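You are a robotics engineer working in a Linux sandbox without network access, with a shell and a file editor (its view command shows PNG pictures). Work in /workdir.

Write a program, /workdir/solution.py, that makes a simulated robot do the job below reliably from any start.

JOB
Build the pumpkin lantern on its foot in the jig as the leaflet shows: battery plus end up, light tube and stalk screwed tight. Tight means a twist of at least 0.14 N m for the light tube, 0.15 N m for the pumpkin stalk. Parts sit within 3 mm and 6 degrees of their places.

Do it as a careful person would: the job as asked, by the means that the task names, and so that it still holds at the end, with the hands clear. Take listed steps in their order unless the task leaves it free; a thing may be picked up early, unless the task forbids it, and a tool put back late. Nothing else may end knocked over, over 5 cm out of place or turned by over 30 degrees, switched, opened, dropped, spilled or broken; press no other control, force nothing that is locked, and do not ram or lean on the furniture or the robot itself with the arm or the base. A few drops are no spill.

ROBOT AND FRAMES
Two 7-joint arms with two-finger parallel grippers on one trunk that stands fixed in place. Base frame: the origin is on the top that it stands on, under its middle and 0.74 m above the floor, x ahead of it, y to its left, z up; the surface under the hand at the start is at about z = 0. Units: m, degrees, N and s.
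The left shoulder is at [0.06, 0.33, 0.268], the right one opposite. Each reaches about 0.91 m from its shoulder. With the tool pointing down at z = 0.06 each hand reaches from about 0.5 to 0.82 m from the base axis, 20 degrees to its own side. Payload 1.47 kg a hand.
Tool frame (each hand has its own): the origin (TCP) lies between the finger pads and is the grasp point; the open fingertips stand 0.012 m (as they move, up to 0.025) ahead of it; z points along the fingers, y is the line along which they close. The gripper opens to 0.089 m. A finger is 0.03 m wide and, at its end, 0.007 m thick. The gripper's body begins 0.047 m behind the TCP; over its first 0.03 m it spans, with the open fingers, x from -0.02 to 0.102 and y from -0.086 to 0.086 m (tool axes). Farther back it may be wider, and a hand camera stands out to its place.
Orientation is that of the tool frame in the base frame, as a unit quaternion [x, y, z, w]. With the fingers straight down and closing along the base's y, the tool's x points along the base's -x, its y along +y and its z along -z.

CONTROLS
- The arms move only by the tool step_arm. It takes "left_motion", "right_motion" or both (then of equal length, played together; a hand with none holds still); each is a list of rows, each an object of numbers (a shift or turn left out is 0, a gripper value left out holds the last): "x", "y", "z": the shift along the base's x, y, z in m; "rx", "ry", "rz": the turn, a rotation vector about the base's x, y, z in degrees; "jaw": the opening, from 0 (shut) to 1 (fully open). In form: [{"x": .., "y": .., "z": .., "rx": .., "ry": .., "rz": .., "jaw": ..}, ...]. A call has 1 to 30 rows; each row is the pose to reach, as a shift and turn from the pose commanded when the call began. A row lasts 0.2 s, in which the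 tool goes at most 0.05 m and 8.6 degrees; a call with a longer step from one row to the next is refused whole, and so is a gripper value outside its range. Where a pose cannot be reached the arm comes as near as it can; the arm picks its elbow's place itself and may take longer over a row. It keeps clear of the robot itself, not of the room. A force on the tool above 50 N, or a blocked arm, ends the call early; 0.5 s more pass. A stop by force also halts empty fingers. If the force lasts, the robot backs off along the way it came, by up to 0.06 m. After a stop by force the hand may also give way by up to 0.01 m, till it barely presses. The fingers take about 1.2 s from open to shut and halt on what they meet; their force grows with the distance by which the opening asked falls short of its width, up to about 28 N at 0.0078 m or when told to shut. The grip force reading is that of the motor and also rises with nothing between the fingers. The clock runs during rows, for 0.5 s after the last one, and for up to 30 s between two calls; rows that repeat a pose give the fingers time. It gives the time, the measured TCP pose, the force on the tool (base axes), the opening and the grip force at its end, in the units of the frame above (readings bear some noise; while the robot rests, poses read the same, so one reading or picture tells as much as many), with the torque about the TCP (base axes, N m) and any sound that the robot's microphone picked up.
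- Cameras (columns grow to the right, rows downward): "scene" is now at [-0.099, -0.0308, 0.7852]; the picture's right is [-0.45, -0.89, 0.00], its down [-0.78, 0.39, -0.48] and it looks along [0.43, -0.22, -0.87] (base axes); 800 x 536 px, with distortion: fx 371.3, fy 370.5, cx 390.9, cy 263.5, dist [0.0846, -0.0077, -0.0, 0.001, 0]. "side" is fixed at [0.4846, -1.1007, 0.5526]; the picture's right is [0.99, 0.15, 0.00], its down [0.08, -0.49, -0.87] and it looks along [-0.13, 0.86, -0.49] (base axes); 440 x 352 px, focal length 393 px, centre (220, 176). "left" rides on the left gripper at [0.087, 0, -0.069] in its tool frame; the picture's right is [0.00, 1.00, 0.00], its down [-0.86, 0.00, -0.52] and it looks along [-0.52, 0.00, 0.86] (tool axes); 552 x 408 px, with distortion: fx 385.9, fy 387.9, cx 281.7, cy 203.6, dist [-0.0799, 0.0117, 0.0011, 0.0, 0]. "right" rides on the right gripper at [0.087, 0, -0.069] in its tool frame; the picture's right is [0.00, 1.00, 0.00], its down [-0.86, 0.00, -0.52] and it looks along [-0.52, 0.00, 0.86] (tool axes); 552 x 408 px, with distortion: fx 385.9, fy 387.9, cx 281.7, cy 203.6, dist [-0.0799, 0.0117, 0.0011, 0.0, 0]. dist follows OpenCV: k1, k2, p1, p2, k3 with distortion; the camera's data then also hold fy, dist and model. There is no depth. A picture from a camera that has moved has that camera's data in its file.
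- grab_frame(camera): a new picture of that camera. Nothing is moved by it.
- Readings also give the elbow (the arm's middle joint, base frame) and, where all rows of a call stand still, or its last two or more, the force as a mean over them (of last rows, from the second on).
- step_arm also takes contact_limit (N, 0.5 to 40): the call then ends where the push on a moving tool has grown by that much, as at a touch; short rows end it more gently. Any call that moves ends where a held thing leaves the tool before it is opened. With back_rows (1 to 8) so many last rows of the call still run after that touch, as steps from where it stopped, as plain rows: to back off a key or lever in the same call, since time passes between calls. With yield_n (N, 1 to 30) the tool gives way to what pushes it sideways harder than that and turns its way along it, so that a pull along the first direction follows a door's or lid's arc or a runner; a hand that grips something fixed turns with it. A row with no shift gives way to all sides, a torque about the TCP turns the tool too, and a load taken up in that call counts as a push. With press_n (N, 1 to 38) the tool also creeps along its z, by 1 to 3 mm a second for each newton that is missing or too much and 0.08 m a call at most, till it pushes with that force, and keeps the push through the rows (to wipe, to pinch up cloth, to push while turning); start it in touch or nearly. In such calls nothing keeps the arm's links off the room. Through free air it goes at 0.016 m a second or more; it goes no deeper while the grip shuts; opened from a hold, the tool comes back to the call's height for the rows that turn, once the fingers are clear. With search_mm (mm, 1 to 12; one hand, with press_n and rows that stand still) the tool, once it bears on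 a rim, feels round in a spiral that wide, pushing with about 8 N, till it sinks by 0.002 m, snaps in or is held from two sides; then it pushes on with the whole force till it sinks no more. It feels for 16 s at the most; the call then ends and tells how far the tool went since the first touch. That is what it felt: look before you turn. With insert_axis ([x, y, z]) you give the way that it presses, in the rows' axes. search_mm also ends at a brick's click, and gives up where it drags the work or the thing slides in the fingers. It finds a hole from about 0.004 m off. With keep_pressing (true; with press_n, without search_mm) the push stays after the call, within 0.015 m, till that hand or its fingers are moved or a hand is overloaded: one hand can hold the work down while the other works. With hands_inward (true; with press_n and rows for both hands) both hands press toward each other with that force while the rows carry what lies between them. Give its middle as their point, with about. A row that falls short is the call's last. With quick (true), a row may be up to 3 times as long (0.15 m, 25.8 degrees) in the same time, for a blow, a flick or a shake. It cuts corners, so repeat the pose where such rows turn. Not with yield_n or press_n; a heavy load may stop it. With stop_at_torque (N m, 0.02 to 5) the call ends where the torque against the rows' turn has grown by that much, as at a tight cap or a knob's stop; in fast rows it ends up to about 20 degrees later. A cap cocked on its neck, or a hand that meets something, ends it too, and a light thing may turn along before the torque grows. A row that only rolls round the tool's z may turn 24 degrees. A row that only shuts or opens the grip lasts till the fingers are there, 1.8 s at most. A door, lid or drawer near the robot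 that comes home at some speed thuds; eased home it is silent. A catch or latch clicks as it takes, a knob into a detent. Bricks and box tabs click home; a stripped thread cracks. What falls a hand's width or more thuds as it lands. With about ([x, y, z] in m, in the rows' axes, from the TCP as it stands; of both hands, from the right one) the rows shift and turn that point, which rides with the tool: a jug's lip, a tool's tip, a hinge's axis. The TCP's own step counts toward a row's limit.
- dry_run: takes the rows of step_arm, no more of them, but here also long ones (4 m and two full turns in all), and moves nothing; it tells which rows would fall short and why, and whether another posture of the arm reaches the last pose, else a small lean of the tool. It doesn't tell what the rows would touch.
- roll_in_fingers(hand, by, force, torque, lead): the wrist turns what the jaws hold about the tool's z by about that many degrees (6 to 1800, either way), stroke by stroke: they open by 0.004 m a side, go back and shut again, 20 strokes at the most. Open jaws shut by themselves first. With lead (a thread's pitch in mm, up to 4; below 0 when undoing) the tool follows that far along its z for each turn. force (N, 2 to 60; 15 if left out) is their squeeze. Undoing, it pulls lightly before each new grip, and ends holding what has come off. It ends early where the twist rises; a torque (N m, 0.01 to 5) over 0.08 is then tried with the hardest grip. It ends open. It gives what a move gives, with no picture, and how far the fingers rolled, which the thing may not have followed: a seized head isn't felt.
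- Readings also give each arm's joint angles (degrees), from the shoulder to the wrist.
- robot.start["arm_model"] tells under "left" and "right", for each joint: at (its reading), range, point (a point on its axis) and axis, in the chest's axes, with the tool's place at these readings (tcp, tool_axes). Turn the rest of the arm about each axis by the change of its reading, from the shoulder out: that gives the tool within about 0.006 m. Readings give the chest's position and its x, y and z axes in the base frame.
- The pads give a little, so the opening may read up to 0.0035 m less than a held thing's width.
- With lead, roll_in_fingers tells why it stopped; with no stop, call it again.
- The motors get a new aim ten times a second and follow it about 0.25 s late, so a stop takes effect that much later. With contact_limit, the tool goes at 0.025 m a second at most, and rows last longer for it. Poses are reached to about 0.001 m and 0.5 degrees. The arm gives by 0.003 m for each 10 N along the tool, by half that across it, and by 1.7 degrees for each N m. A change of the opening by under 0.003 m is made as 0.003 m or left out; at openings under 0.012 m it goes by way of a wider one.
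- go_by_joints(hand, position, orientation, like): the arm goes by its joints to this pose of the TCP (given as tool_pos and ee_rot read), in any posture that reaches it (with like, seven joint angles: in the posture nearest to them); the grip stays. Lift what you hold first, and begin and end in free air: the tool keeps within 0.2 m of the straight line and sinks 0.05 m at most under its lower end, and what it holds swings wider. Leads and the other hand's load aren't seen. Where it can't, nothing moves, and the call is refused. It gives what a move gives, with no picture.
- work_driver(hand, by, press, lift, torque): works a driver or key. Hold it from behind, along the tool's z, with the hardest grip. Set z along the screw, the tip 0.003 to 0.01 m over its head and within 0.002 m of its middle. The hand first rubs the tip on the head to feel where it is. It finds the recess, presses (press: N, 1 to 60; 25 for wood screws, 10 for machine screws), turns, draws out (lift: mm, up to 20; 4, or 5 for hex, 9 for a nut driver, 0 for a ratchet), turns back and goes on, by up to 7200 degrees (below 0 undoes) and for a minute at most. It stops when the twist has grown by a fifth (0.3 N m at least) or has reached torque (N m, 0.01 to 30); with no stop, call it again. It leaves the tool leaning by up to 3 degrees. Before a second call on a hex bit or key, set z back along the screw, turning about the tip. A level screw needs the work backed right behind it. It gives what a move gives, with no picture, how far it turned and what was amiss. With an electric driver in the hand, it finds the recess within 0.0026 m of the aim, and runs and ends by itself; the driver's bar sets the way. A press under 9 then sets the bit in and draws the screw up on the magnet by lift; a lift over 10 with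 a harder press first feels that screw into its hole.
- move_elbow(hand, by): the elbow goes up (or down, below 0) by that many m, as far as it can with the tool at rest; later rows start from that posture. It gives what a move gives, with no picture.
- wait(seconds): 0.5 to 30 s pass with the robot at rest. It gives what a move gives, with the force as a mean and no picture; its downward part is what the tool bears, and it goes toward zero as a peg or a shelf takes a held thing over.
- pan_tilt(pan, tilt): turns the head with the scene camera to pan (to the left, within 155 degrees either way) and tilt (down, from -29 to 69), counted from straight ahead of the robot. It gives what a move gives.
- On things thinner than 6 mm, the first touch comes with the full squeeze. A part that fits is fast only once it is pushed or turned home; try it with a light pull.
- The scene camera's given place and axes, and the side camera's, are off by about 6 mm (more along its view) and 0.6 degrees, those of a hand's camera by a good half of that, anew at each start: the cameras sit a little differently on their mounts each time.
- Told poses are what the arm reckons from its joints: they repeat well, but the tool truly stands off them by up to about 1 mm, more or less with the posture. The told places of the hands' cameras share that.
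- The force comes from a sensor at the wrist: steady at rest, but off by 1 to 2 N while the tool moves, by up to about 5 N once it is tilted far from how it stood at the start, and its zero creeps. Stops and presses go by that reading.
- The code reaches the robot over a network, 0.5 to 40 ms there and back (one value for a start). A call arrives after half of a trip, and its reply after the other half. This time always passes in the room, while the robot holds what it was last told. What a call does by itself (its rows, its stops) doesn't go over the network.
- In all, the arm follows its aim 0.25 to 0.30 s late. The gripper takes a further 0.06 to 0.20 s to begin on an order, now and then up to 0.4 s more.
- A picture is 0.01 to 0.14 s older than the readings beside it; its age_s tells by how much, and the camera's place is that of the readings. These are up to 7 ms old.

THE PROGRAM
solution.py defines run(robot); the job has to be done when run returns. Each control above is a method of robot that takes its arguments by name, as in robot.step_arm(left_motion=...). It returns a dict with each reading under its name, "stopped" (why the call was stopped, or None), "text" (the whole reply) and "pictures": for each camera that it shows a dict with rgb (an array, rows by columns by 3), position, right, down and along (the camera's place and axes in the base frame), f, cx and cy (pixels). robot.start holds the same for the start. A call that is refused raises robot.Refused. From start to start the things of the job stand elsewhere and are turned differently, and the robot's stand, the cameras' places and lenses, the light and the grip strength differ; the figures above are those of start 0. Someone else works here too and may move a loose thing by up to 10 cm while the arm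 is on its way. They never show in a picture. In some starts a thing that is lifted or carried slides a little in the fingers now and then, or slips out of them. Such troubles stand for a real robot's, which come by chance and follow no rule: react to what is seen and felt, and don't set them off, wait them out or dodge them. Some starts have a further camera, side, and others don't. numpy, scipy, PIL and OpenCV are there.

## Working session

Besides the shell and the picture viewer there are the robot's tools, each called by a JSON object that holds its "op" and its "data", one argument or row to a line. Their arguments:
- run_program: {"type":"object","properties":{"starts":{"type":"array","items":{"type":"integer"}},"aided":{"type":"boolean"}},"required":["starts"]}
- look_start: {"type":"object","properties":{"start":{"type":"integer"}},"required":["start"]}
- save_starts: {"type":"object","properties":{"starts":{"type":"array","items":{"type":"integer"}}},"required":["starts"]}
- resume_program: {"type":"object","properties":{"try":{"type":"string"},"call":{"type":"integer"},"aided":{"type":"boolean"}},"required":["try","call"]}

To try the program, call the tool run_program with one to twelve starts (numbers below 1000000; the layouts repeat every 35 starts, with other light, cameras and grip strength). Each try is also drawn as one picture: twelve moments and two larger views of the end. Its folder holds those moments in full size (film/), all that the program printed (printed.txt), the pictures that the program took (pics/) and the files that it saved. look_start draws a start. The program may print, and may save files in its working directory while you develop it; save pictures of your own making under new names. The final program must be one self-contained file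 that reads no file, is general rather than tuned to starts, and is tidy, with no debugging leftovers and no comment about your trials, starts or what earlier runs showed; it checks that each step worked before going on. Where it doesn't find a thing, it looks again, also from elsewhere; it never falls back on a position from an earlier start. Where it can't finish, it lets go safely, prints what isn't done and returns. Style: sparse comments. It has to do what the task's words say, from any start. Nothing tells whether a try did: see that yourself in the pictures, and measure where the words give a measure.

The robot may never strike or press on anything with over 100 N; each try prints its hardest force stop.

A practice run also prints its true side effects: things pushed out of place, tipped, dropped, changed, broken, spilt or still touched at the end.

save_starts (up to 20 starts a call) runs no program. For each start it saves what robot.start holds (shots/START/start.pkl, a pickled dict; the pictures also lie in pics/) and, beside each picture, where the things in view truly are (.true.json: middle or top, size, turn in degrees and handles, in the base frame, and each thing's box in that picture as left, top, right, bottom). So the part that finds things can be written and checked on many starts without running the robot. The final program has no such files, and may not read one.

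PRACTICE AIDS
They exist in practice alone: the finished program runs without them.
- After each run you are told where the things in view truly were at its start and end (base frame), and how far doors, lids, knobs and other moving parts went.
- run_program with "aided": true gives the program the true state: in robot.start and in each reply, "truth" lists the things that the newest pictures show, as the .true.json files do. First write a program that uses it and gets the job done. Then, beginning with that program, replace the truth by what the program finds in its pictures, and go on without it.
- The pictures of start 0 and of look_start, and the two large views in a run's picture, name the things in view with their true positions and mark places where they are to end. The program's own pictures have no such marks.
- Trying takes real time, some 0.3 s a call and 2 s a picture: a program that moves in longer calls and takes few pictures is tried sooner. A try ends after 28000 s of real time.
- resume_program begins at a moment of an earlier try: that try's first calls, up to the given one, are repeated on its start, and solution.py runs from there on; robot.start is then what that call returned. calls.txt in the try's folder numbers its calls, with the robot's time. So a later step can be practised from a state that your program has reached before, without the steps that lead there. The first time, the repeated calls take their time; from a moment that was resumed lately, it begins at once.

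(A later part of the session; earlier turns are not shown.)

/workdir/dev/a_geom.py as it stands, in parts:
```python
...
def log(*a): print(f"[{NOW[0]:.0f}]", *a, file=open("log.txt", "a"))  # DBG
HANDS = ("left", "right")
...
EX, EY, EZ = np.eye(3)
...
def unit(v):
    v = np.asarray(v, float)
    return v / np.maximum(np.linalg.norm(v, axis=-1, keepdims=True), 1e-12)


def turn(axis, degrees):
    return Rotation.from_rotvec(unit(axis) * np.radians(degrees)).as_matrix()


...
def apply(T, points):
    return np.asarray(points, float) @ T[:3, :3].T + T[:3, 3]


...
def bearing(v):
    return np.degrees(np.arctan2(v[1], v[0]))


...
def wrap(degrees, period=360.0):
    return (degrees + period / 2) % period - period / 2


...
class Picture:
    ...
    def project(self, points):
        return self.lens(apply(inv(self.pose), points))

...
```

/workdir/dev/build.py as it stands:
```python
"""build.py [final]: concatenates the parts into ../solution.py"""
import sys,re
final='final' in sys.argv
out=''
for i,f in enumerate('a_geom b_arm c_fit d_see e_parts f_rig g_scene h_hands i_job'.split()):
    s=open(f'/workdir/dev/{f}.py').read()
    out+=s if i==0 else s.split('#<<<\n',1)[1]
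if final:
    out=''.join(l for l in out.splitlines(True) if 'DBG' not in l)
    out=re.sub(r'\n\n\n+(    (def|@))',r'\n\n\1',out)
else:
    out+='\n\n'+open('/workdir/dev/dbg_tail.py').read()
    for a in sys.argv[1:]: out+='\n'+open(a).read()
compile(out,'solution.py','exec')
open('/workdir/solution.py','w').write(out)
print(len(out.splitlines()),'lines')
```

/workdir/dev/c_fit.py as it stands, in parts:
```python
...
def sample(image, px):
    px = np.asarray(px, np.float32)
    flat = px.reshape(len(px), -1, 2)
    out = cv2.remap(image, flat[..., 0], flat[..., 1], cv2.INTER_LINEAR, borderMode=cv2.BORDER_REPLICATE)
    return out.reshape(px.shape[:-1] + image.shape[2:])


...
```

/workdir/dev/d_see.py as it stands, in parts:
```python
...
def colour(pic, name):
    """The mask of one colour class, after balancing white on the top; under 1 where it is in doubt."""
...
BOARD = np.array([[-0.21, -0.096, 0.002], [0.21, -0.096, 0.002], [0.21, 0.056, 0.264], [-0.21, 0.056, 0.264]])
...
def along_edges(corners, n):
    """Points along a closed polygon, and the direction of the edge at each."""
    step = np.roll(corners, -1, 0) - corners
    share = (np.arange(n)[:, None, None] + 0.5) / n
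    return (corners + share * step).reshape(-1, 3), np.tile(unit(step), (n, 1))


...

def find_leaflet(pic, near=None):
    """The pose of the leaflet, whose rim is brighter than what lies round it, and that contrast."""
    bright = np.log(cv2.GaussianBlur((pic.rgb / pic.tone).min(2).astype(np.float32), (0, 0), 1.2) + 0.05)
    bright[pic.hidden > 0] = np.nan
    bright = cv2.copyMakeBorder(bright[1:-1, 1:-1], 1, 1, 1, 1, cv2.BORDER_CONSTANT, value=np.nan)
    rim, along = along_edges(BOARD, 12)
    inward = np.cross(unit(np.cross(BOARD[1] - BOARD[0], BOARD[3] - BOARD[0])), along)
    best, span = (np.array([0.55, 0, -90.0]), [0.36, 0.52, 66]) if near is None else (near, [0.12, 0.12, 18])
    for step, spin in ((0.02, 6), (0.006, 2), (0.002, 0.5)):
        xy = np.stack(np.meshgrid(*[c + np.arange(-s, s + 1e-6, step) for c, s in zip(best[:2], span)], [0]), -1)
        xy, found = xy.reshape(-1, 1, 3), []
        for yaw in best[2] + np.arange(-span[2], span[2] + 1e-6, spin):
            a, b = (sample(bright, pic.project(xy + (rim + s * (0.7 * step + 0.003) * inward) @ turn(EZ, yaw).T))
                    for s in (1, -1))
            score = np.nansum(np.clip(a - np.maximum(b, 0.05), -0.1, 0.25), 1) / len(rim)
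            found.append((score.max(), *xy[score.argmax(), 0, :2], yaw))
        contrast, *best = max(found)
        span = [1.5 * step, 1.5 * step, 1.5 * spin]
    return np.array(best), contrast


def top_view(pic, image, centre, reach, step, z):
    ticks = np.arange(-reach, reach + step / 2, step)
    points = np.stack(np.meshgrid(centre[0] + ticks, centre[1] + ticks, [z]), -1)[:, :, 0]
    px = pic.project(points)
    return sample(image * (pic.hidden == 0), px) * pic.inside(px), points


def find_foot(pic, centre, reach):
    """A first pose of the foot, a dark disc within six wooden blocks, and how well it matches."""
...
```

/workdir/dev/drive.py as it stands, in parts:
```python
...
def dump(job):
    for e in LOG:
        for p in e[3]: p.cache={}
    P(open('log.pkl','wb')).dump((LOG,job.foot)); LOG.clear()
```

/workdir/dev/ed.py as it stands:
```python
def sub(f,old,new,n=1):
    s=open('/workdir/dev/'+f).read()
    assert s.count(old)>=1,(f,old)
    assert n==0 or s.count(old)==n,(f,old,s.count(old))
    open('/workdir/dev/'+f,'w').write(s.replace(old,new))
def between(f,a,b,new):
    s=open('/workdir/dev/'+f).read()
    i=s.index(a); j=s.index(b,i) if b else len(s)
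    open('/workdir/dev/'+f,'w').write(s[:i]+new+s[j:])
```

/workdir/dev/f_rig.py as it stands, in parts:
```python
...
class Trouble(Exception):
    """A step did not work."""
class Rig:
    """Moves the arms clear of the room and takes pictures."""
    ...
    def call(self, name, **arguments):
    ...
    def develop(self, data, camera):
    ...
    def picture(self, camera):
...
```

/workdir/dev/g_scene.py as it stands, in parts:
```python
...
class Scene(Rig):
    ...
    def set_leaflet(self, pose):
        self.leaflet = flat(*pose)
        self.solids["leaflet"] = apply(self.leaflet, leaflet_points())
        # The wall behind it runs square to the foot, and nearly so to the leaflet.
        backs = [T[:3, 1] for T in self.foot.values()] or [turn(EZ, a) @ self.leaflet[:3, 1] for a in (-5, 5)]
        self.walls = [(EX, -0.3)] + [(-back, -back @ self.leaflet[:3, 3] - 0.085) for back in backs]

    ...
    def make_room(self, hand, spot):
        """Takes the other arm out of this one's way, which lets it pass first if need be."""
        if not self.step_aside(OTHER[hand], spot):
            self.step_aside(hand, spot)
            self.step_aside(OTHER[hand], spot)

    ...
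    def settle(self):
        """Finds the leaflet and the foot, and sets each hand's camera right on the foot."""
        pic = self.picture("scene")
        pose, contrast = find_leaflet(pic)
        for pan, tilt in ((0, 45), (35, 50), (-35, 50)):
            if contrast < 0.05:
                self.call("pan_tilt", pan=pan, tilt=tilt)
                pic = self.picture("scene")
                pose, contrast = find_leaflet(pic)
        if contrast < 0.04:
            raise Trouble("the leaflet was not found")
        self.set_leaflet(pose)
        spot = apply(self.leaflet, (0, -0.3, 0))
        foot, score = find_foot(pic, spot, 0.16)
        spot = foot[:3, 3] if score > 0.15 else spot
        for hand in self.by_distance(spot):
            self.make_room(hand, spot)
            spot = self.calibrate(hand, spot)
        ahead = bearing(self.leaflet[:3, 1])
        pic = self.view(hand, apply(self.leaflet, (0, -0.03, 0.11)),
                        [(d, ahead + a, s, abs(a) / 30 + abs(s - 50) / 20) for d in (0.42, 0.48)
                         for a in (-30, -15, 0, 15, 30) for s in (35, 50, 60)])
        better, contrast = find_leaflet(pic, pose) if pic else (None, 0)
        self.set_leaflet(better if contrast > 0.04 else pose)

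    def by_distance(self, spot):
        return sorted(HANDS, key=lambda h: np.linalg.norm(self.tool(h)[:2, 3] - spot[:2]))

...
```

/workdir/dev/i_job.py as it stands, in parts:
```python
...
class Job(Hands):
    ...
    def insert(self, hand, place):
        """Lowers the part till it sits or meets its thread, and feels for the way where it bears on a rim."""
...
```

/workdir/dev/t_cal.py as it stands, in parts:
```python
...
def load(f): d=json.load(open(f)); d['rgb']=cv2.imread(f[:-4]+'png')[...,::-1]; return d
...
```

```bash
cd /workdir/dev; cat > /tmp/t6.py <<'EOF'
import sys,pickle,json,os,time,glob; sys.path.insert(0,'/workdir/dev')
from f_rig import *
np.set_printoptions(precision=3,suppress=True,linewidth=170)
class R: pass
D=pickle.load(open('/tmp/leaflets.pkl','rb'))
def padded(pic,im):
    im=np.where(pic.hidden>0,np.nan,im).astype(np.float32)
    return cv2.copyMakeBorder(im[1:-1,1:-1],1,1,1,1,cv2.BORDER_CONSTANT,value=np.nan)
rim, along = along_edges(BOARD, 12)
inward = np.cross(unit(np.cross(BOARD[1] - BOARD[0], BOARD[3] - BOARD[0])), along)
sheet=(np.linspace(BOARD[0],BOARD[1],11)[1:-1]+np.linspace(0,1,8)[1:-1,None,None]*(BOARD[3]-BOARD[0])).reshape(-1,3)
front=np.array([(x,y,0) for x in np.linspace(-0.5,0.5,8) for y in (-0.55,-0.35,-0.15)]+[(x,0.03,0) for x in (-.55,-.45,-.35,.35,.45,.55)])
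back=np.array([(x,0.2,0) for x in np.linspace(-0.6,0.6,13)]+[(x,0.35,0) for x in np.linspace(-0.6,0.6,13)])
xy=np.stack(np.meshgrid(0.55+np.arange(-0.36,0.361,0.02),np.arange(-0.52,0.521,0.02),[0]),-1).reshape(-1,1,3); yaws=np.arange(-156,-23,6.)
def terms(pic):
    bright=padded(pic,np.log(cv2.GaussianBlur((pic.rgb / pic.tone).min(2).astype(np.float32), (0, 0), 1.2) + 0.05))
    colour(pic,'black'); h,s,v=pic.cache['hsv']
    top=padded(pic,cv2.blur(((s<0.1)&(v>0.6)).astype(np.float32),(5,5)))
    g=np.log(cv2.GaussianBlur(pic.rgb[...,1].astype(np.float32),(0,0),0.8)+8); 
    busy=padded(pic,np.minimum(cv2.blur(cv2.morphologyEx(g,cv2.MORPH_BLACKHAT,np.ones((21,21),np.uint8))*(cv2.dilate(((s<0.25)&(v>0.9)).astype(np.uint8),np.ones((11,11),np.uint8))>0),(21,21))/0.25,1))
    out=[]
    for yaw in yaws:
        at=lambda im,p: sample(im,pic.project(xy+p@turn(EZ,yaw).T))
        a,b=at(bright,rim+0.017*inward),at(bright,rim-0.017*inward)
        out.append([np.nansum(np.clip(a-np.maximum(b,0.05),-0.1,0.25),1)/len(rim),np.nansum(np.clip(at(bright,sheet),-0.2,0.2),1)/len(sheet),np.nansum(at(busy,sheet)-0.4,1)/len(sheet),
                    np.nansum(at(top,front)-1,1)/len(front),np.nansum(-at(top,back),1)/len(back)])
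    return np.array(out,np.float16).transpose(1,0,2)
if __name__=='__main__':
    part=int(sys.argv[1]); out={}
    for s in list(D)[part::2]:
        r=R(); r.start=pickle.load(open(f'/workdir/shots/{s}/start.pkl','rb')); rig=Rig(r)
        out[s]={c:terms(rig.develop(r.start['pictures'][c],c)) for c in ('scene','left','right')}
    pickle.dump(out,open(f'/tmp/terms{part}.pkl','wb'))
EOF
(python3 /tmp/t6.py 0 & python3 /tmp/t6.py 1; wait); cat > /tmp/t7.py <<'EOF'
import sys; sys.path.insert(0,'/tmp')
from t6 import *
T={**pickle.load(open('/tmp/terms0.pkl','rb')),**pickle.load(open('/tmp/terms1.pkl','rb'))}
def margins(w,hands):
    res=[]
    for s,t in T.items():
        L=D[s][1]; sc=np.tensordot(w,t['scene'].astype(np.float32)+hands*(t['left'].astype(np.float32)+t['right']),1)
        d=np.linalg.norm(xy[:,0,:2]-L[:2],axis=1)[None]; a=abs(yaws-L[2])[:,None]
        good=sc[(d<0.04)&(a<6.1)].max(); res.append((s,good,good-sc[(d>0.1)|(a>15)].max(),good-sc[(d>0.25)|(a>20)].max()))
    return np.array(res)
for hands in (0,0.5):
  for w in ([1,0,0,0,0],[1,0.5,0,0,0],[1,0,0.2,0,0],[1,0,0,0.2,0.2],[1,0.5,0,0.2,0.2],[1,0.3,0.2,0.2,0.2],[1,0,0.3,0.3,0.3],[1,0.3,0.4,0.4,0.4]):
    r=margins(np.array(w,np.float32),hands); i=np.argsort(r[:,2])[:4]; k=np.argsort(r[:,3])[:4]
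    print(hands,w,r[i,0].astype(int),r[i,2],'|',r[k,0].astype(int),r[k,3],np.median(r[:,1:],0))
EOF
python3 /tmp/t7.py
```

```text
0 [1, 0, 0, 0, 0] [1006  106 1015 2021] [-0.007 -0.006 -0.003  0.   ] | [1006  106 1015    5] [-0.007 -0.006 -0.003  0.015] [0.134 0.06  0.067]
0 [1, 0.5, 0, 0, 0] [ 106 1015 1006 1031] [-0.031 -0.007 -0.002  0.003] | [ 106 1015 1006 1031] [-0.031 -0.007 -0.002  0.003] [0.172 0.063 0.068]
0 [1, 0, 0.2, 0, 0] [1029 1015 1006    5] [-0.021 -0.016 -0.007 -0.004] | [1029 1015 1006    5] [-0.021 -0.016 -0.007 -0.004] [0.157 0.059 0.067]
0 [1, 0, 0, 0.2, 0.2] [ 106 2136 1015 2021] [-0.006 -0.005 -0.001  0.006] | [ 106 1015 1006 2033] [-0.004  0.001  0.012  0.012] [0.076 0.07  0.083]
0 [1, 0.5, 0, 0.2, 0.2] [ 106 2136 1015 2021] [-0.021 -0.004  0.01   0.016] | [ 106 2136 1015 1031] [-0.02   0.013  0.023  0.024] [0.119 0.082 0.094]
0 [1, 0.3, 0.2, 0.2, 0.2] [ 106 1015 2136 2021] [-0.006 -0.003  0.008  0.014] | [1015  106 2136 1029] [-0.003 -0.003  0.025  0.03 ] [0.122 0.083 0.094]
0 [1, 0, 0.3, 0.3, 0.3] [1015  106 2136    0] [-0.025 -0.007 -0.006  0.001] | [1015  106 1019 2136] [-0.025 -0.005  0.002  0.01 ] [0.085 0.076 0.091]
0 [1, 0.3, 0.4, 0.4, 0.4] [ 106 2136 1015 1019] [-0.026 -0.017 -0.017 -0.015] | [ 106 1015 1019 2136] [-0.026 -0.017 -0.015 -0.004] [0.098 0.085 0.103]
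0.5 [1, 0, 0, 0, 0] [1015  106 1012 2136] [-0.002  0.023  0.036  0.036] | [1015  106 1012 2136] [-0.002  0.023  0.036  0.036] [0.165 0.083 0.095]
0.5 [1, 0.5, 0, 0, 0] [ 106 1015 2136 1029] [-0.001  0.009  0.021  0.028] | [ 106 1015 2136 1031] [-0.001  0.009  0.021  0.031] [0.214 0.087 0.1  ]
0.5 [1, 0, 0.2, 0, 0] [1015 1012    5 1029] [-0.005  0.007  0.018  0.022] | [1015 1012    5 1029] [-0.005  0.007  0.018  0.022] [0.177 0.086 0.099]
0.5 [1, 0, 0, 0.2, 0.2] [1015  106 2066 1031] [0.    0.015 0.022 0.022] | [1015  106 2066 2136] [0.    0.021 0.022 0.024] [0.081 0.086 0.098]
0.5 [1, 0.5, 0, 0.2, 0.2] [ 106 2136 1015  251] [0.004 0.018 0.019 0.033] | [ 106 1015 2136 1031] [0.019 0.024 0.031 0.042] [0.131 0.097 0.119]
0.5 [1, 0.3, 0.2, 0.2, 0.2] [1015  106    0 2136] [0.003 0.017 0.027 0.028] | [1015  106 2136   19] [0.003 0.03  0.042 0.048] [0.126 0.1   0.12 ]
0.5 [1, 0, 0.3, 0.3, 0.3] [1015    0  106    6] [-0.028  0.006  0.011  0.014] | [1015  106   19 2136] [-0.028  0.021  0.023  0.025] [0.068 0.087 0.104]
0.5 [1, 0.3, 0.4, 0.4, 0.4] [1015  106 2136    0] [-0.039 -0.009 -0.004 -0.001] | [1015  106   19 2136] [-0.039 -0.009  0.008  0.008] [0.069 0.093 0.108]
```

```bash
cd /workdir/dev; cat > /tmp/t8.py <<'EOF'
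import sys; sys.path.insert(0,'/tmp')
from t6 import *
out={}
for s in list(D)[int(sys.argv[1])::2]:
    r=R(); r.start=pickle.load(open(f'/workdir/shots/{s}/start.pkl','rb')); rig=Rig(r); f=D[s][2]; o=[]
    for c in ('scene','left','right'):
        F,sc=find_foot(rig.develop(r.start['pictures'][c],c),(0.35,0),0.45); o.append((sc,np.linalg.norm(F[:2,3]-f['centre'][:2]),*F[:2,3],wrap(bearing(F[:3,0])-f['yaw'],60)))
    out[s]=np.array(o)
pickle.dump(out,open(f'/tmp/foot{sys.argv[1]}.pkl','wb'))
EOF
time (python3 /tmp/t8.py 0 & python3 /tmp/t8.py 1; wait); python3 - <<'EOF'
import pickle,numpy as np
np.set_printoptions(precision=3,suppress=True,linewidth=170)
F={**pickle.load(open('/tmp/foot0.pkl','rb')),**pickle.load(open('/tmp/foot1.pkl','rb'))}
A=np.array(list(F.values())); S=np.array(list(F))
for c in range(3):
    ok=A[:,c,1]<0.04; print(c,ok.sum(),'right scores',np.percentile(A[ok,c,0],[0,5,25,50]) if ok.any() else '','wrong',np.sort(A[~ok,c,0])[-5:],'yaw err',np.percentile(abs(A[ok,c,4]),[50,95,100]))
best=A[np.arange(len(A)),A[:,:,0].argmax(1)]; i=np.argsort(best[:,0])[:10]; print(np.c_[S[i],best[i]]); print((best[:,1]>0.04).sum())
EOF
```

```text
0 132 right scores [0.377 0.484 0.605 0.665] wrong [0.02  0.029 0.037] yaw err [0. 0. 3.]
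1 80 right scores [0.017 0.063 0.101 0.338] wrong [0.081 0.082 0.082 0.098 0.12 ] yaw err [0. 0. 3.]
2 63 right scores [0.027 0.047 0.093 0.166] wrong [0.074 0.076 0.095 0.108 0.115] yaw err [0. 3. 3.]
[[  11.       0.03     0.229    0.35    -0.268   27.   ]
 [ 431.       0.033    0.239    0.352   -0.278    0.   ]
 [1006.       0.092    0.004    0.326    0.198    3.   ]
 [  25.       0.377    0.008    0.372    0.184    0.   ]
 [2023.       0.411    0.004    0.372    0.188    3.   ]
 [2020.       0.427    0.003    0.378    0.19     0.   ]
 [1005.       0.464    0.007    0.37     0.186    0.   ]
 [1009.       0.472    0.004    0.372    0.188    0.   ]
 [ 647.       0.49     0.011    0.368   -0.2      0.   ]
 [2024.       0.506    0.005    0.37     0.19     0.   ]]
2
real	1m59.770s
user	3m32.757s
sys	0m12.001s
```

```bash
cd /workdir/dev; cat > /tmp/t7.py <<'EOF'
import sys; sys.path.insert(0,'/tmp')
from t6 import *
T={**pickle.load(open('/tmp/terms0.pkl','rb')),**pickle.load(open('/tmp/terms1.pkl','rb'))}
F={**pickle.load(open('/tmp/foot0.pkl','rb')),**pickle.load(open('/tmp/foot1.pkl','rb'))}
def margins(w,hands,useyaw):
    res=[]
    for s,t in T.items():
        L=D[s][1]; sc=np.tensordot(w,t['scene'].astype(np.float32)+hands*(t['left'].astype(np.float32)+t['right']),1)
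        f=F[s][0]
        if f[0]>0.15:
            for k,yaw in enumerate(yaws):
                loc=(np.r_[f[2:4],0]-xy[:,0])@turn(EZ,yaw)
                sc[k]+=0.1*((abs(loc[:,0])<0.17)&(abs(loc[:,1]+0.31)<0.07)&(abs(wrap(yaw-D[s][2]['yaw']-f[4],60))<useyaw))
        d=np.linalg.norm(xy[:,0,:2]-L[:2],axis=1)[None]; a=abs(yaws-L[2])[:,None]
        good=sc[(d<0.04)&(a<6.1)].max(); res.append((s,good,good-sc[(d>0.1)|(a>15)].max(),good-sc[(d>0.25)|(a>25)].max()))
    return np.array(res)
for hands,u in ((0,15),(0.5,15),(1,15),(0.5,31)):
  for w in ([1,0,0,0,0],[1,0.5,0,0,0],[1,0,0,0.2,0.2],[1,0.5,0,0.2,0.2]):
    r=margins(np.array(w,np.float32),hands,u); i=np.argsort(r[:,2])[:4]; k=np.argsort(r[:,3])[:4]
    print(hands,u,w,r[i,0].astype(int),r[i,2],'|',r[k,0].astype(int),r[k,3],np.median(r[:,1:],0))
EOF
python3 /tmp/t7.py
```

```text
0 15 [1, 0, 0, 0, 0] [1006 2021 1015    5] [-0.007  0.     0.016  0.019] | [1006 1015  431    5] [-0.007  0.02   0.044  0.046] [0.234 0.087 0.116]
0 15 [1, 0.5, 0, 0, 0] [1006 2021 1015   11] [-0.002  0.014  0.021  0.035] | [1006 1015   11  431] [-0.002  0.027  0.05   0.052] [0.272 0.101 0.13 ]
0 15 [1, 0, 0, 0.2, 0.2] [2021 1006 1015 2033] [0.006 0.012 0.018 0.021] | [1006  431 1015   11] [0.012 0.028 0.036 0.05 ] [0.176 0.086 0.138]
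0 15 [1, 0.5, 0, 0.2, 0.2] [2021 1006 1015 2033] [0.016 0.024 0.026 0.027] | [1006 1015  431    0] [0.039 0.049 0.049 0.069] [0.219 0.101 0.158]
0.5 15 [1, 0, 0, 0, 0] [1015 2033    5 2021] [0.037 0.04  0.043 0.044] | [1015 1006   11    5] [0.038 0.057 0.067 0.071] [0.265 0.108 0.145]
0.5 15 [1, 0.5, 0, 0, 0] [1015 1006   11 2021] [0.038 0.052 0.054 0.056] | [1015   11  431 1006] [0.044 0.068 0.079 0.079] [0.314 0.122 0.171]
0.5 15 [1, 0, 0, 0.2, 0.2] [   6 1006 2033 1015] [0.039 0.04  0.043 0.046] | [1006 1015   11  251] [0.053 0.059 0.072 0.076] [0.181 0.102 0.163]
0.5 15 [1, 0.5, 0, 0.2, 0.2] [  71 2033    6   19] [0.048 0.051 0.052 0.059] | [1015 1006    0  431] [0.068 0.091 0.102 0.103] [0.231 0.127 0.203]
1 15 [1, 0, 0, 0, 0] [1015 2136   71    6] [0.048 0.06  0.063 0.064] | [1015   11  719    5] [0.048 0.081 0.089 0.096] [0.293 0.122 0.165]
1 15 [1, 0.5, 0, 0, 0] [1015   71 2027 2136] [0.055 0.068 0.068 0.071] | [1015  431   11    5] [0.055 0.081 0.086 0.113] [0.359 0.137 0.202]
1 15 [1, 0, 0, 0.2, 0.2] [   6  539 1015 2018] [0.025 0.05  0.058 0.061] | [1015   11 1006  251] [0.07  0.085 0.092 0.095] [0.187 0.12  0.192]
1 15 [1, 0.5, 0, 0.2, 0.2] [   6   71 2018 1009] [0.049 0.057 0.061 0.065] | [1015   11 1006  431] [0.077 0.116 0.13  0.131] [0.253 0.149 0.229]
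0.5 31 [1, 0, 0, 0, 0] [1015 2033    5 2021] [0.022 0.04  0.043 0.044] | [1015 1018 1031 1006] [0.022 0.052 0.053 0.057] [0.265 0.091 0.12 ]
0.5 31 [1, 0.5, 0, 0, 0] [1015 1029 1012 1018] [0.019 0.028 0.03  0.042] | [1015  106 2136   71] [0.034 0.049 0.053 0.053] [0.314 0.094 0.136]
0.5 31 [1, 0, 0, 0.2, 0.2] [1015    6 1006 1031] [0.035 0.039 0.04  0.041] | [  19 1006 1034 1015] [0.051 0.053 0.058 0.059] [0.181 0.094 0.147]
0.5 31 [1, 0.5, 0, 0.2, 0.2] [ 251 1015 1031 2136] [0.033 0.033 0.038 0.041] | [  19 1015 1034 2014] [0.051 0.068 0.073 0.084] [0.231 0.103 0.171]
```

```bash
cd /workdir/dev; cat > /tmp/e.py <<'EOF'
import sys; sys.path.insert(0,'/workdir/dev')
from ed import *
between('d_see.py','def find_leaflet(','def top_view(','''def brightness(pic):
    """How much paler than the top each pixel is; not a number on the robot and at the picture's border."""
    bright = np.log(cv2.GaussianBlur((pic.rgb / pic.tone).min(2).astype(np.float32), (0, 0), 1.2) + 0.05)
    bright[pic.hidden > 0] = np.nan
    return cv2.copyMakeBorder(bright[1:-1, 1:-1], 1, 1, 1, 1, cv2.BORDER_CONSTANT, value=np.nan)


def find_leaflet(pics, foot=None, near=None):
    """The pose of the leaflet, whose rim is brighter than what lies round it, and that contrast. It faces the foot."""
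    images = {pic: brightness(pic) for pic in pics}
    rim, along = along_edges(BOARD, 12)
    inward = np.cross(unit(np.cross(BOARD[1] - BOARD[0], BOARD[3] - BOARD[0])), along)
    best, span = (np.array([0.55, 0, -90.0]), [0.36, 0.52, 66]) if near is None else (near, [0.12, 0.12, 18])
    for step, spin in ((0.02, 6), (0.006, 2), (0.002, 0.5)):
        xy = np.stack(np.meshgrid(*[c + np.arange(-s, s + 1e-6, step) for c, s in zip(best[:2], span)], [0]), -1)
        xy, found = xy.reshape(-1, 1, 3), []
        for yaw in best[2] + np.arange(-span[2], span[2] + 1e-6, spin):
            score, facing = np.zeros((2, len(xy)))
            for pic, image in images.items():
                a, b = (sample(image, pic.project(xy + (rim + s * (0.7 * step + 0.003) * inward) @ turn(EZ, yaw).T)) for s in (1, -1))
                score += np.nansum(np.clip(a - np.maximum(b, 0.05), -0.1, 0.25), 1) / len(rim)
            if foot is not None and abs(wrap(yaw - bearing(foot[:3, 0]), 60)) < 15:
                facing = np.all(abs((foot[:3, 3] - xy[:, 0]) @ turn(EZ, yaw) + 0.31 * EY) < [0.17, 0.07, 1], axis=1)
            k = np.argmax(score + 0.1 * facing)
            found.append((score[k] + 0.1 * facing[k], score[k], *xy[k, 0, :2], yaw))
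        _, contrast, *best = max(found)
        span = [1.5 * step, 1.5 * step, 1.5 * spin]
    return np.array(best), contrast


''')
between('g_scene.py','''        pic = self.picture("scene")
        pose, contrast''','''        for hand in self.by_distance(spot):
            self.make_room(hand, spot)
            spot = self.calibrate''','''        for head in ((), (0, 45), (35, 50), (-35, 50)):
            if head:
                self.call("pan_tilt", pan=head[0], tilt=head[1])
            pics = [self.picture(camera) for camera in ("scene", *HANDS)]
            foot, score = find_foot(pics[0], (0.35, 0), 0.45)
            pose, contrast = find_leaflet(pics, foot if score > 0.15 else None)
            if contrast > 0.045:
                break
        else:
            raise Trouble("the leaflet was not found")
        self.set_leaflet(pose)
        spot = foot[:3, 3] if score > 0.15 else apply(self.leaflet, (0, -0.3, 0))
''')
sub('g_scene.py','find_leaflet(pic, pose) if pic','find_leaflet([pic], self.foot[hand], pose) if pic')
EOF
python3 /tmp/e.py; cat > /tmp/t3.py <<'EOF'
import sys,pickle,json,os,time,glob; sys.path.insert(0,'/workdir/dev')
from f_rig import *
np.set_printoptions(precision=3,suppress=True,linewidth=170)
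class R: pass
res=[]
for s in sorted(map(int,os.listdir('/workdir/shots')))[int(sys.argv[1])::2]:
    r=R(); r.start=pickle.load(open(f'/workdir/shots/{s}/start.pkl','rb')); rig=Rig(r)
    tr={t['name']:t for f in glob.glob(f'/workdir/shots/{s}/pics/000_*.true.json') for t in json.load(open(f))['things']}
    pics=[rig.develop(r.start['pictures'][c],c) for c in ('scene',*HANDS)]; t=time.time()
    foot, score = find_foot(pics[0], (0.35, 0), 0.45)
    b,c=find_leaflet(pics,foot if score>0.15 else None); L=tr['lantern leaflet']; t=time.time()-t
    e=np.r_[(b[:2]-L['centre'][:2])*1000,b[2]-L['yaw']].round().astype(int); res.append(np.r_[abs(e),c,t])
    if c<0.11 or abs(e[:2]).max()>20 or abs(e[2])>3: print(s,s%35,e,round(c,3),round(score,2))
print(np.percentile(res,[0,50,95,100],axis=0))
EOF
(python3 /tmp/t3.py 0 & python3 /tmp/t3.py 1; wait)
```

```text
31 31 [-15 -12  -2] 0.101 0.62
106 1 [-3 -7  0] 0.096 0.68
719 19 [ 3 -7  4] 0.046 0.7
1013 33 [-5 10  0] 0.091 0.55
1015 0 [-23  -5   2] 0.03 0.63
1027 12 [26 -9 -2] 0.192 0.64
2018 23 [10 23  0] 0.102 0.55
2032 2 [  9 -11  -4] 0.119 0.73
[[ 0.     1.     0.     0.03   2.133]
 [ 5.     4.     0.     0.167  2.451]
 [18.4   10.7    2.     0.285  2.695]
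 [26.    23.     4.     0.308  2.815]]
8 8 [ 25 -12   1] 0.193 0.55
14 14 [18 -5  0] 0.104 0.69
32 32 [ 22 -10  -1] 0.129 0.62
34 34 [24 -3  0] 0.126 0.61
1016 1 [-13   7   0] 0.059 0.48
2001 6 [ 2 -2  1] 0.103 0.66
2009 14 [ -2 -25   0] 0.098 0.63
2019 24 [14  0  0] 0.104 0.56
2029 34 [26  1 -2] 0.121 0.74
2206 1 [23 -1  0] 0.158 0.7
[[ 1.     0.     0.     0.059  2.182]
 [ 7.     3.     0.     0.166  2.45 ]
 [22.65  12.65   2.     0.303  2.675]
 [26.    25.     3.     0.328  2.887]]
```

```bash
cd /workdir/dev; ls; wc -l *.py | tail -30; grep -n "def settle" -A70 g_scene.py
```

```text
__pycache__
a_geom.py
b_arm.py
build.py
c_fit.py
d_see.py
data.py
dbg_tail.py
devkit.py
drive.py
e_parts.py
ed.py
ex.py
f_rig.py
fit_fingers.py
fit_lobe.py
fit_parts.py
fit_rest.py
g_scene.py
h_hands.py
i_job.py
last.py
lobeP.npy
lv.sh
mont.py
off.py
old_job.txt
stress.py
t_cal.py
t_chain.py
t_col.py
t_cover.py
t_det.py
t_dim.py
t_fp.py
t_ik.py
t_kin.py
t_lf.py
t_ov.py
t_ov2.py
t_plan.py
t_scene.py
truth.py
v_dist.py
v_last.py
v_log.py
v_miss.py
v_parts.py
v_post.py
v_tmp.py
v_tmp2.py
wood.npy
world.py
   355 i_job.py
     5 last.py
    11 mont.py
    51 off.py
    46 stress.py
    14 t_cal.py
    57 t_chain.py
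    32 t_col.py
    28 t_cover.py
    20 t_det.py
    18 t_dim.py
    19 t_fp.py
    13 t_ik.py
    17 t_kin.py
    19 t_lf.py
    19 t_ov.py
    27 t_ov2.py
    15 t_plan.py
    12 t_scene.py
     6 truth.py
    15 v_dist.py
     8 v_last.py
    17 v_log.py
    14 v_miss.py
    10 v_parts.py
    14 v_post.py
    11 v_tmp.py
    13 v_tmp2.py
    46 world.py
  3439 total
63:    def settle(self):
64-        """Finds the leaflet and the foot, and sets each hand's camera right on the foot."""
65-        for head in ((), (0, 45), (35, 50), (-35, 50)):
66-            if head:
67-                self.call("pan_tilt", pan=head[0], tilt=head[1])
68-            pics = [self.picture(camera) for camera in ("scene", *HANDS)]
69-            foot, score = find_foot(pics[0], (0.35, 0), 0.45)
70-            pose, contrast = find_leaflet(pics, foot if score > 0.15 else None)
71-            if contrast > 0.045:
72-                break
73-        else:
74-            raise Trouble("the leaflet was not found")
75-        self.set_leaflet(pose)
76-        spot = foot[:3, 3] if score > 0.15 else apply(self.leaflet, (0, -0.3, 0))
77-        for hand in self.by_distance(spot):
78-            self.make_room(hand, spot)
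79-            spot = self.calibrate(hand, spot)
80-        ahead = bearing(self.leaflet[:3, 1])
81-        pic = self.view(hand, apply(self.leaflet, (0, -0.03, 0.11)),
82-                        [(d, ahead + a, s, abs(a) / 30 + abs(s - 50) / 20) for d in (0.42, 0.48)
83-                         for a in (-30, -15, 0, 15, 30) for s in (35, 50, 60)])
84-        better, contrast = find_leaflet([pic], self.foot[hand], pose) if pic else (None, 0)
85-        self.set_leaflet(better if contrast > 0.04 else pose)
86-
87-    def by_distance(self, spot):
88-        return sorted(HANDS, key=lambda h: np.linalg.norm(self.tool(h)[:2, 3] - spot[:2]))
89-
90-    def by_shoulder(self, spot):
91-        return sorted(HANDS, key=lambda h: np.linalg.norm(self.arms[h].shoulder - spot))
92-
93-    def foot_views(self, hand, spot, ways):
94-        """Pictures of the foot from about these (azimuth off the arm's line, slant)."""
95-        out = bearing(spot - self.arms[hand].shoulder)
96-        pics = [self.view(hand, spot, [(d, out + azimuth + a, slant + s, abs(a) / 20 - s / 10 + 10 * d)
97-                                       for d in (0.23, 0.27, 0.31, 0.35) for a in (-40, -20, 0, 20, 40) for s in (0, -12)])
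98-                for azimuth, slant in ways]
99-        return [pic for pic in pics if pic]
100-
101-    def calibrate(self, hand, spot):
102-        out = bearing(spot - self.arms[hand].shoulder)
103-        for distance in (0.24, 0.32, 0.42):
104-            pic = self.view(hand, spot, [(distance, out + a, s, abs(a) / 90) for a in range(-90, 91, 30) for s in (10, 25)])
105-            foot, score = find_foot(pic, spot, distance / 2) if pic else (None, 0)
106-            if score > 0.15:
107-                break
108-        else:
109-            raise Trouble("the foot was not found")
110-        pics = [pic] + self.foot_views(hand, foot[:3, 3], ((0, 45), (-90, 30), (180, 20), (90, 30)))
111-        foot, mount, share = fit_foot(pics, foot, True)
112-        log("cal", hand, len(pics), round(share, 2), mount[:3, 3] * 1000, np.degrees(rotvec(mount[:3, :3])), foot[:3, 3] * 1000, bearing(foot[:3, 0]))  # DBG
113-        if share < 0.4:
114-            raise Trouble("the foot could not be measured")
115-        foot = foot @ flat(0, 0, 60 * np.round(wrap(bearing(self.leaflet[:3, 0]) - bearing(foot[:3, 0])) / 60))
116-        self.foot[hand], self.mount[hand], self.lens = foot, mount, pic
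117-        self.solids["foot"] = apply(foot, np.vstack([
118-            lathe([(20, r) for r in range(5, 66, 6)], 60).reshape(-1, 3), lathe([(10, 63), (32, 11)], 60).reshape(-1, 3)]))
119-        self.observe([pic])
120-        return foot[:3, 3]
121-
122-    def remeasure_foot(self):
123-        """The foot has some play in the jig."""
124-        for hand in self.by_distance(self.foot["left"][:3, 3]):
125-            self.make_room(hand, self.foot[hand][:3, 3])
126-            pics = self.foot_views(hand, self.foot[hand][:3, 3], ((-90, 25), (90, 25)))
127-            for pic in pics:
128-                self.screen(pic)
129-            foot, _, share = fit_foot(pics, self.foot[hand]) if pics else (None, None, 0)
130-            if pics: log("foot", hand, len(pics), round(share, 2), (inv(self.foot[hand]) @ foot)[:3, 3] * 1000, bearing((inv(self.foot[hand]) @ foot)[:3, 0]))  # DBG
131-            if share > 0.6:
132-                self.foot[hand] = foot
133-
```

```bash
cd /workdir/dev; grep -n "def find_leaflet" -B2 -A110 d_see.py; cat /tmp/t3.py
```

```text
117-
118-
119:def find_leaflet(pics, foot=None, near=None):
120-    """The pose of the leaflet, whose rim is brighter than what lies round it, and that contrast. It faces the foot."""
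121-    images = {pic: brightness(pic) for pic in pics}
122-    rim, along = along_edges(BOARD, 12)
123-    inward = np.cross(unit(np.cross(BOARD[1] - BOARD[0], BOARD[3] - BOARD[0])), along)
124-    best, span = (np.array([0.55, 0, -90.0]), [0.36, 0.52, 66]) if near is None else (near, [0.12, 0.12, 18])
125-    for step, spin in ((0.02, 6), (0.006, 2), (0.002, 0.5)):
126-        xy = np.stack(np.meshgrid(*[c + np.arange(-s, s + 1e-6, step) for c, s in zip(best[:2], span)], [0]), -1)
127-        xy, found = xy.reshape(-1, 1, 3), []
128-        for yaw in best[2] + np.arange(-span[2], span[2] + 1e-6, spin):
129-            score, facing = np.zeros((2, len(xy)))
130-            for pic, image in images.items():
131-                a, b = (sample(image, pic.project(xy + (rim + s * (0.7 * step + 0.003) * inward) @ turn(EZ, yaw).T)) for s in (1, -1))
132-                score += np.nansum(np.clip(a - np.maximum(b, 0.05), -0.1, 0.25), 1) / len(rim)
133-            if foot is not None and abs(wrap(yaw - bearing(foot[:3, 0]), 60)) < 15:
134-                facing = np.all(abs((foot[:3, 3] - xy[:, 0]) @ turn(EZ, yaw) + 0.31 * EY) < [0.17, 0.07, 1], axis=1)
135-            k = np.argmax(score + 0.1 * facing)
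136-            found.append((score[k] + 0.1 * facing[k], score[k], *xy[k, 0, :2], yaw))
137-        _, contrast, *best = max(found)
138-        span = [1.5 * step, 1.5 * step, 1.5 * spin]
139-    return np.array(best), contrast
140-
141-
142-def top_view(pic, image, centre, reach, step, z):
143-    ticks = np.arange(-reach, reach + step / 2, step)
144-    points = np.stack(np.meshgrid(centre[0] + ticks, centre[1] + ticks, [z]), -1)[:, :, 0]
145-    px = pic.project(points)
146-    return sample(image * (pic.hidden == 0), px) * pic.inside(px), points
147-
148-
149-def find_foot(pic, centre, reach):
150-    """A first pose of the foot, a dark disc within six wooden blocks, and how well it matches."""
151-    step = 0.002
152-    dark, points = top_view(pic, colour(pic, "black"), centre, reach + 0.07, step, 0.016)
153-    wood = top_view(pic, colour(pic, "wood"), centre, reach + 0.07, step, 0.016)[0]
154-    x, y = np.meshgrid(*[np.arange(-35, 36) * step] * 2)
155-    disc = (np.hypot(x, y) < 0.044).astype(np.float32)
156-    dark = cv2.filter2D(dark, -1, disc / disc.sum())
157-    found = []
158-    for yaw in np.arange(0, 60, 3.0):
159-        a = np.radians(wrap(np.degrees(np.arctan2(y, x)) - yaw, 60))
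160-        blocks = ((abs(np.hypot(x, y) * np.cos(a) - 0.054) < 0.007) & (abs(np.hypot(x, y) * np.sin(a)) < 0.015))
161-        score = dark * cv2.filter2D(wood, -1, (blocks / blocks.sum()).astype(np.float32))
162-        found.append((score.max(), *points.reshape(-1, 3)[score.argmax(), :2], yaw))
163-    score, *best = max(found)
164-    return flat(*best), score
165-
166-
167-def foot_edges(pic, T):
168-    """Points on the foot's rim and slots, with normals that point from light to dark."""
169-    corners = np.array([heading(30 + 60 * k) for k in range(6)]) * FOOT_FLAT / np.cos(np.pi / 6) + FOOT_TOP * EZ
170-    points, along = along_edges(corners, 14)
171-    inward = np.cross(EZ, along)
172-    sheer = (inward * unit(apply(inv(T), pic.pose[:3, 3]) - points)).sum(1) > -0.01
173-    parts = [(points[sheer], along[sheer])]
174-    slot = np.array([[1, -1, 0], [1, 1, 0], [-1, 1, 0], [-1, -1, 0]]) * [0.0043, 0.0063, 0] + [SLOT_RADIUS, 0, FOOT_TOP]
175-    parts += [along_edges(slot @ turn(EZ, 60 * k).T, 3) for k in range(6)]
176-    points, along = (np.vstack(p) for p in zip(*parts))
177-    px, normal = edge_normals(pic, T, points, along)
178-    normal *= np.sign(((pic.project(apply(T, points + 1e-3 * np.cross(EZ, along))) - px) * normal).sum(1))[:, None]
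179-    keep = pic.inside(px, 6) & (sample(pic.hidden, px) == 0)
180-    return points[keep], px[keep], normal[keep]
181-
182-
183-def fit_fingers(pics):
184-    """A first correction of the camera's mount, and the fingers' outline as (points, normals, pixels)."""
185-    pic, image = pics[0], np.max([light(p)[..., 1] for p in pics], 0)
186-    a, b = np.vstack([FINGER_EDGES, FINGER_EDGES * [1, -1, 1]]).transpose(1, 0, 2)
187-    points, along = np.linspace(a, b, 40).reshape(-1, 3), np.tile(b - a, (40, 1))
188-    px, normal = edge_normals(pic, pic.tool, points, along)
189-    middle = np.sign(points[:, 1:2]) * [0, 0.047, 0] + [0.003, 0, -0.003]
190-    normal *= np.sign(((pic.project(apply(pic.tool, middle)) - px) * normal).sum(1))[:, None]
191-    local, ticks = apply(inv(pic.told) @ pic.tool, points), np.arange(-0.012, 0.012, 0.0007)
192-    bright, found = np.log(cv2.GaussianBlur(image, (0, 0), 1) + 0.03), []
193-    for z in np.arange(-0.018, 0.019, 0.002):
194-        shifts = np.stack(np.meshgrid(ticks, ticks, [z]), -1).reshape(-1, 1, 3)
195-        px = pic.lens(local[::3] - shifts)
196-        score = np.clip(sample(bright, px - 2 * normal[::3]) - sample(bright, px + 2 * normal[::3]), -0.3, 0.8).mean(1)
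197-        found.append((score.max(), *shifts[score.argmax(), 0]))
198-    d = np.r_[max(found)[1:], 0, 0, 0]
199-    for reach in (4, 2, 1.5):
200-        px = pic.lens(apply(inv(twist(d)), local))
201-        at = px + find_edges(image ** 0.7, px, normal, reach)[0][:, None] * normal
202-        d = d + solve(lambda x: ((pic.lens(apply(inv(twist(d + x)), local)) - at) * normal).sum(1), MOUNT_PLAY, d, reach / 3)[0]
203-    return twist(d), (points, normal, at)
204-
205-
206-def fit_foot(pics, T, calibrate=False):
207-    """Refines the foot's pose and, if asked, finds the correction of the camera's mount. Also gives the share that fits."""
208-    mount, fingers = fit_fingers(pics) if calibrate else (inv(pics[0].told) @ pics[0].pose, None)
209-    sigma = np.r_[0.02, 0.02, 2e-4, 1e-3, 1e-3, 0.1, MOUNT_PLAY * (1 if calibrate else 1e-5)]
210-    for reach in (12, 10, 8) * calibrate + (6, 4, 2.5, 1.5, 1.5):
211-        seen = []
212-        for pic in pics:
213-            pic.pose = pic.told @ mount
214-            points, px, normal = foot_edges(pic, T)
215-            if len(points):
216-                offset, strength = find_edges(light(pic)[..., 1] ** 0.7, px, normal, reach)
217-                seen.append((pic, *[v[strength > 0.012] for v in (points, normal, px + offset[:, None] * normal)]))
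218-        count = sum(len(s[1]) for s in seen)
219-        if count < 20:
220-            return T, mount, 0.0
221-
222-        def residuals(x):
223-            marks = [(T @ twist(x[:6]), *s) for s in seen] + ([(pics[0].tool, pics[0], *fingers)] if calibrate else [])
224-            return np.concatenate([((pic.lens(apply(inv(pic.pose @ twist(x[6:])) @ pose, points)) - at) * normal).sum(1)
225-                                   for pose, pic, points, normal, at in marks])
226-
227-        lean = rotvec(turn(EZ, -bearing(T[:3, 0])) @ T[:3, :3])
228-        drift = np.r_[mount[:3, 3], rotvec(mount[:3, :3])] * calibrate
229-        x, left = solve(residuals, sigma, np.r_[0, 0, T[2, 3], lean[:2], 0, drift], max(0.35, reach / 3))
import sys,pickle,json,os,time,glob; sys.path.insert(0,'/workdir/dev')
from f_rig import *
np.set_printoptions(precision=3,suppress=True,linewidth=170)
class R: pass
res=[]
for s in sorted(map(int,os.listdir('/workdir/shots')))[int(sys.argv[1])::2]:
    r=R(); r.start=pickle.load(open(f'/workdir/shots/{s}/start.pkl','rb')); rig=Rig(r)
    tr={t['name']:t for f in glob.glob(f'/workdir/shots/{s}/pics/000_*.true.json') for t in json.load(open(f))['things']}
    pics=[rig.develop(r.start['pictures'][c],c) for c in ('scene',*HANDS)]; t=time.time()
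    foot, score = find_foot(pics[0], (0.35, 0), 0.45)
    b,c=find_leaflet(pics,foot if score>0.15 else None); L=tr['lantern leaflet']; t=time.time()-t
    e=np.r_[(b[:2]-L['centre'][:2])*1000,b[2]-L['yaw']].round().astype(int); res.append(np.r_[abs(e),c,t])
    if c<0.11 or abs(e[:2]).max()>20 or abs(e[2])>3: print(s,s%35,e,round(c,3),round(score,2))
print(np.percentile(res,[0,50,95,100],axis=0))
```

```bash
cd /workdir/dev; python3 - <<'E'
from ed import *
sub('g_scene.py',"if contrast > 0.045:","if contrast > (0.02 if score > 0.15 else 0.045):")
E
python3 build.py; wc -l ../solution.py
```

```text
2540 lines
2540 ../solution.py
```

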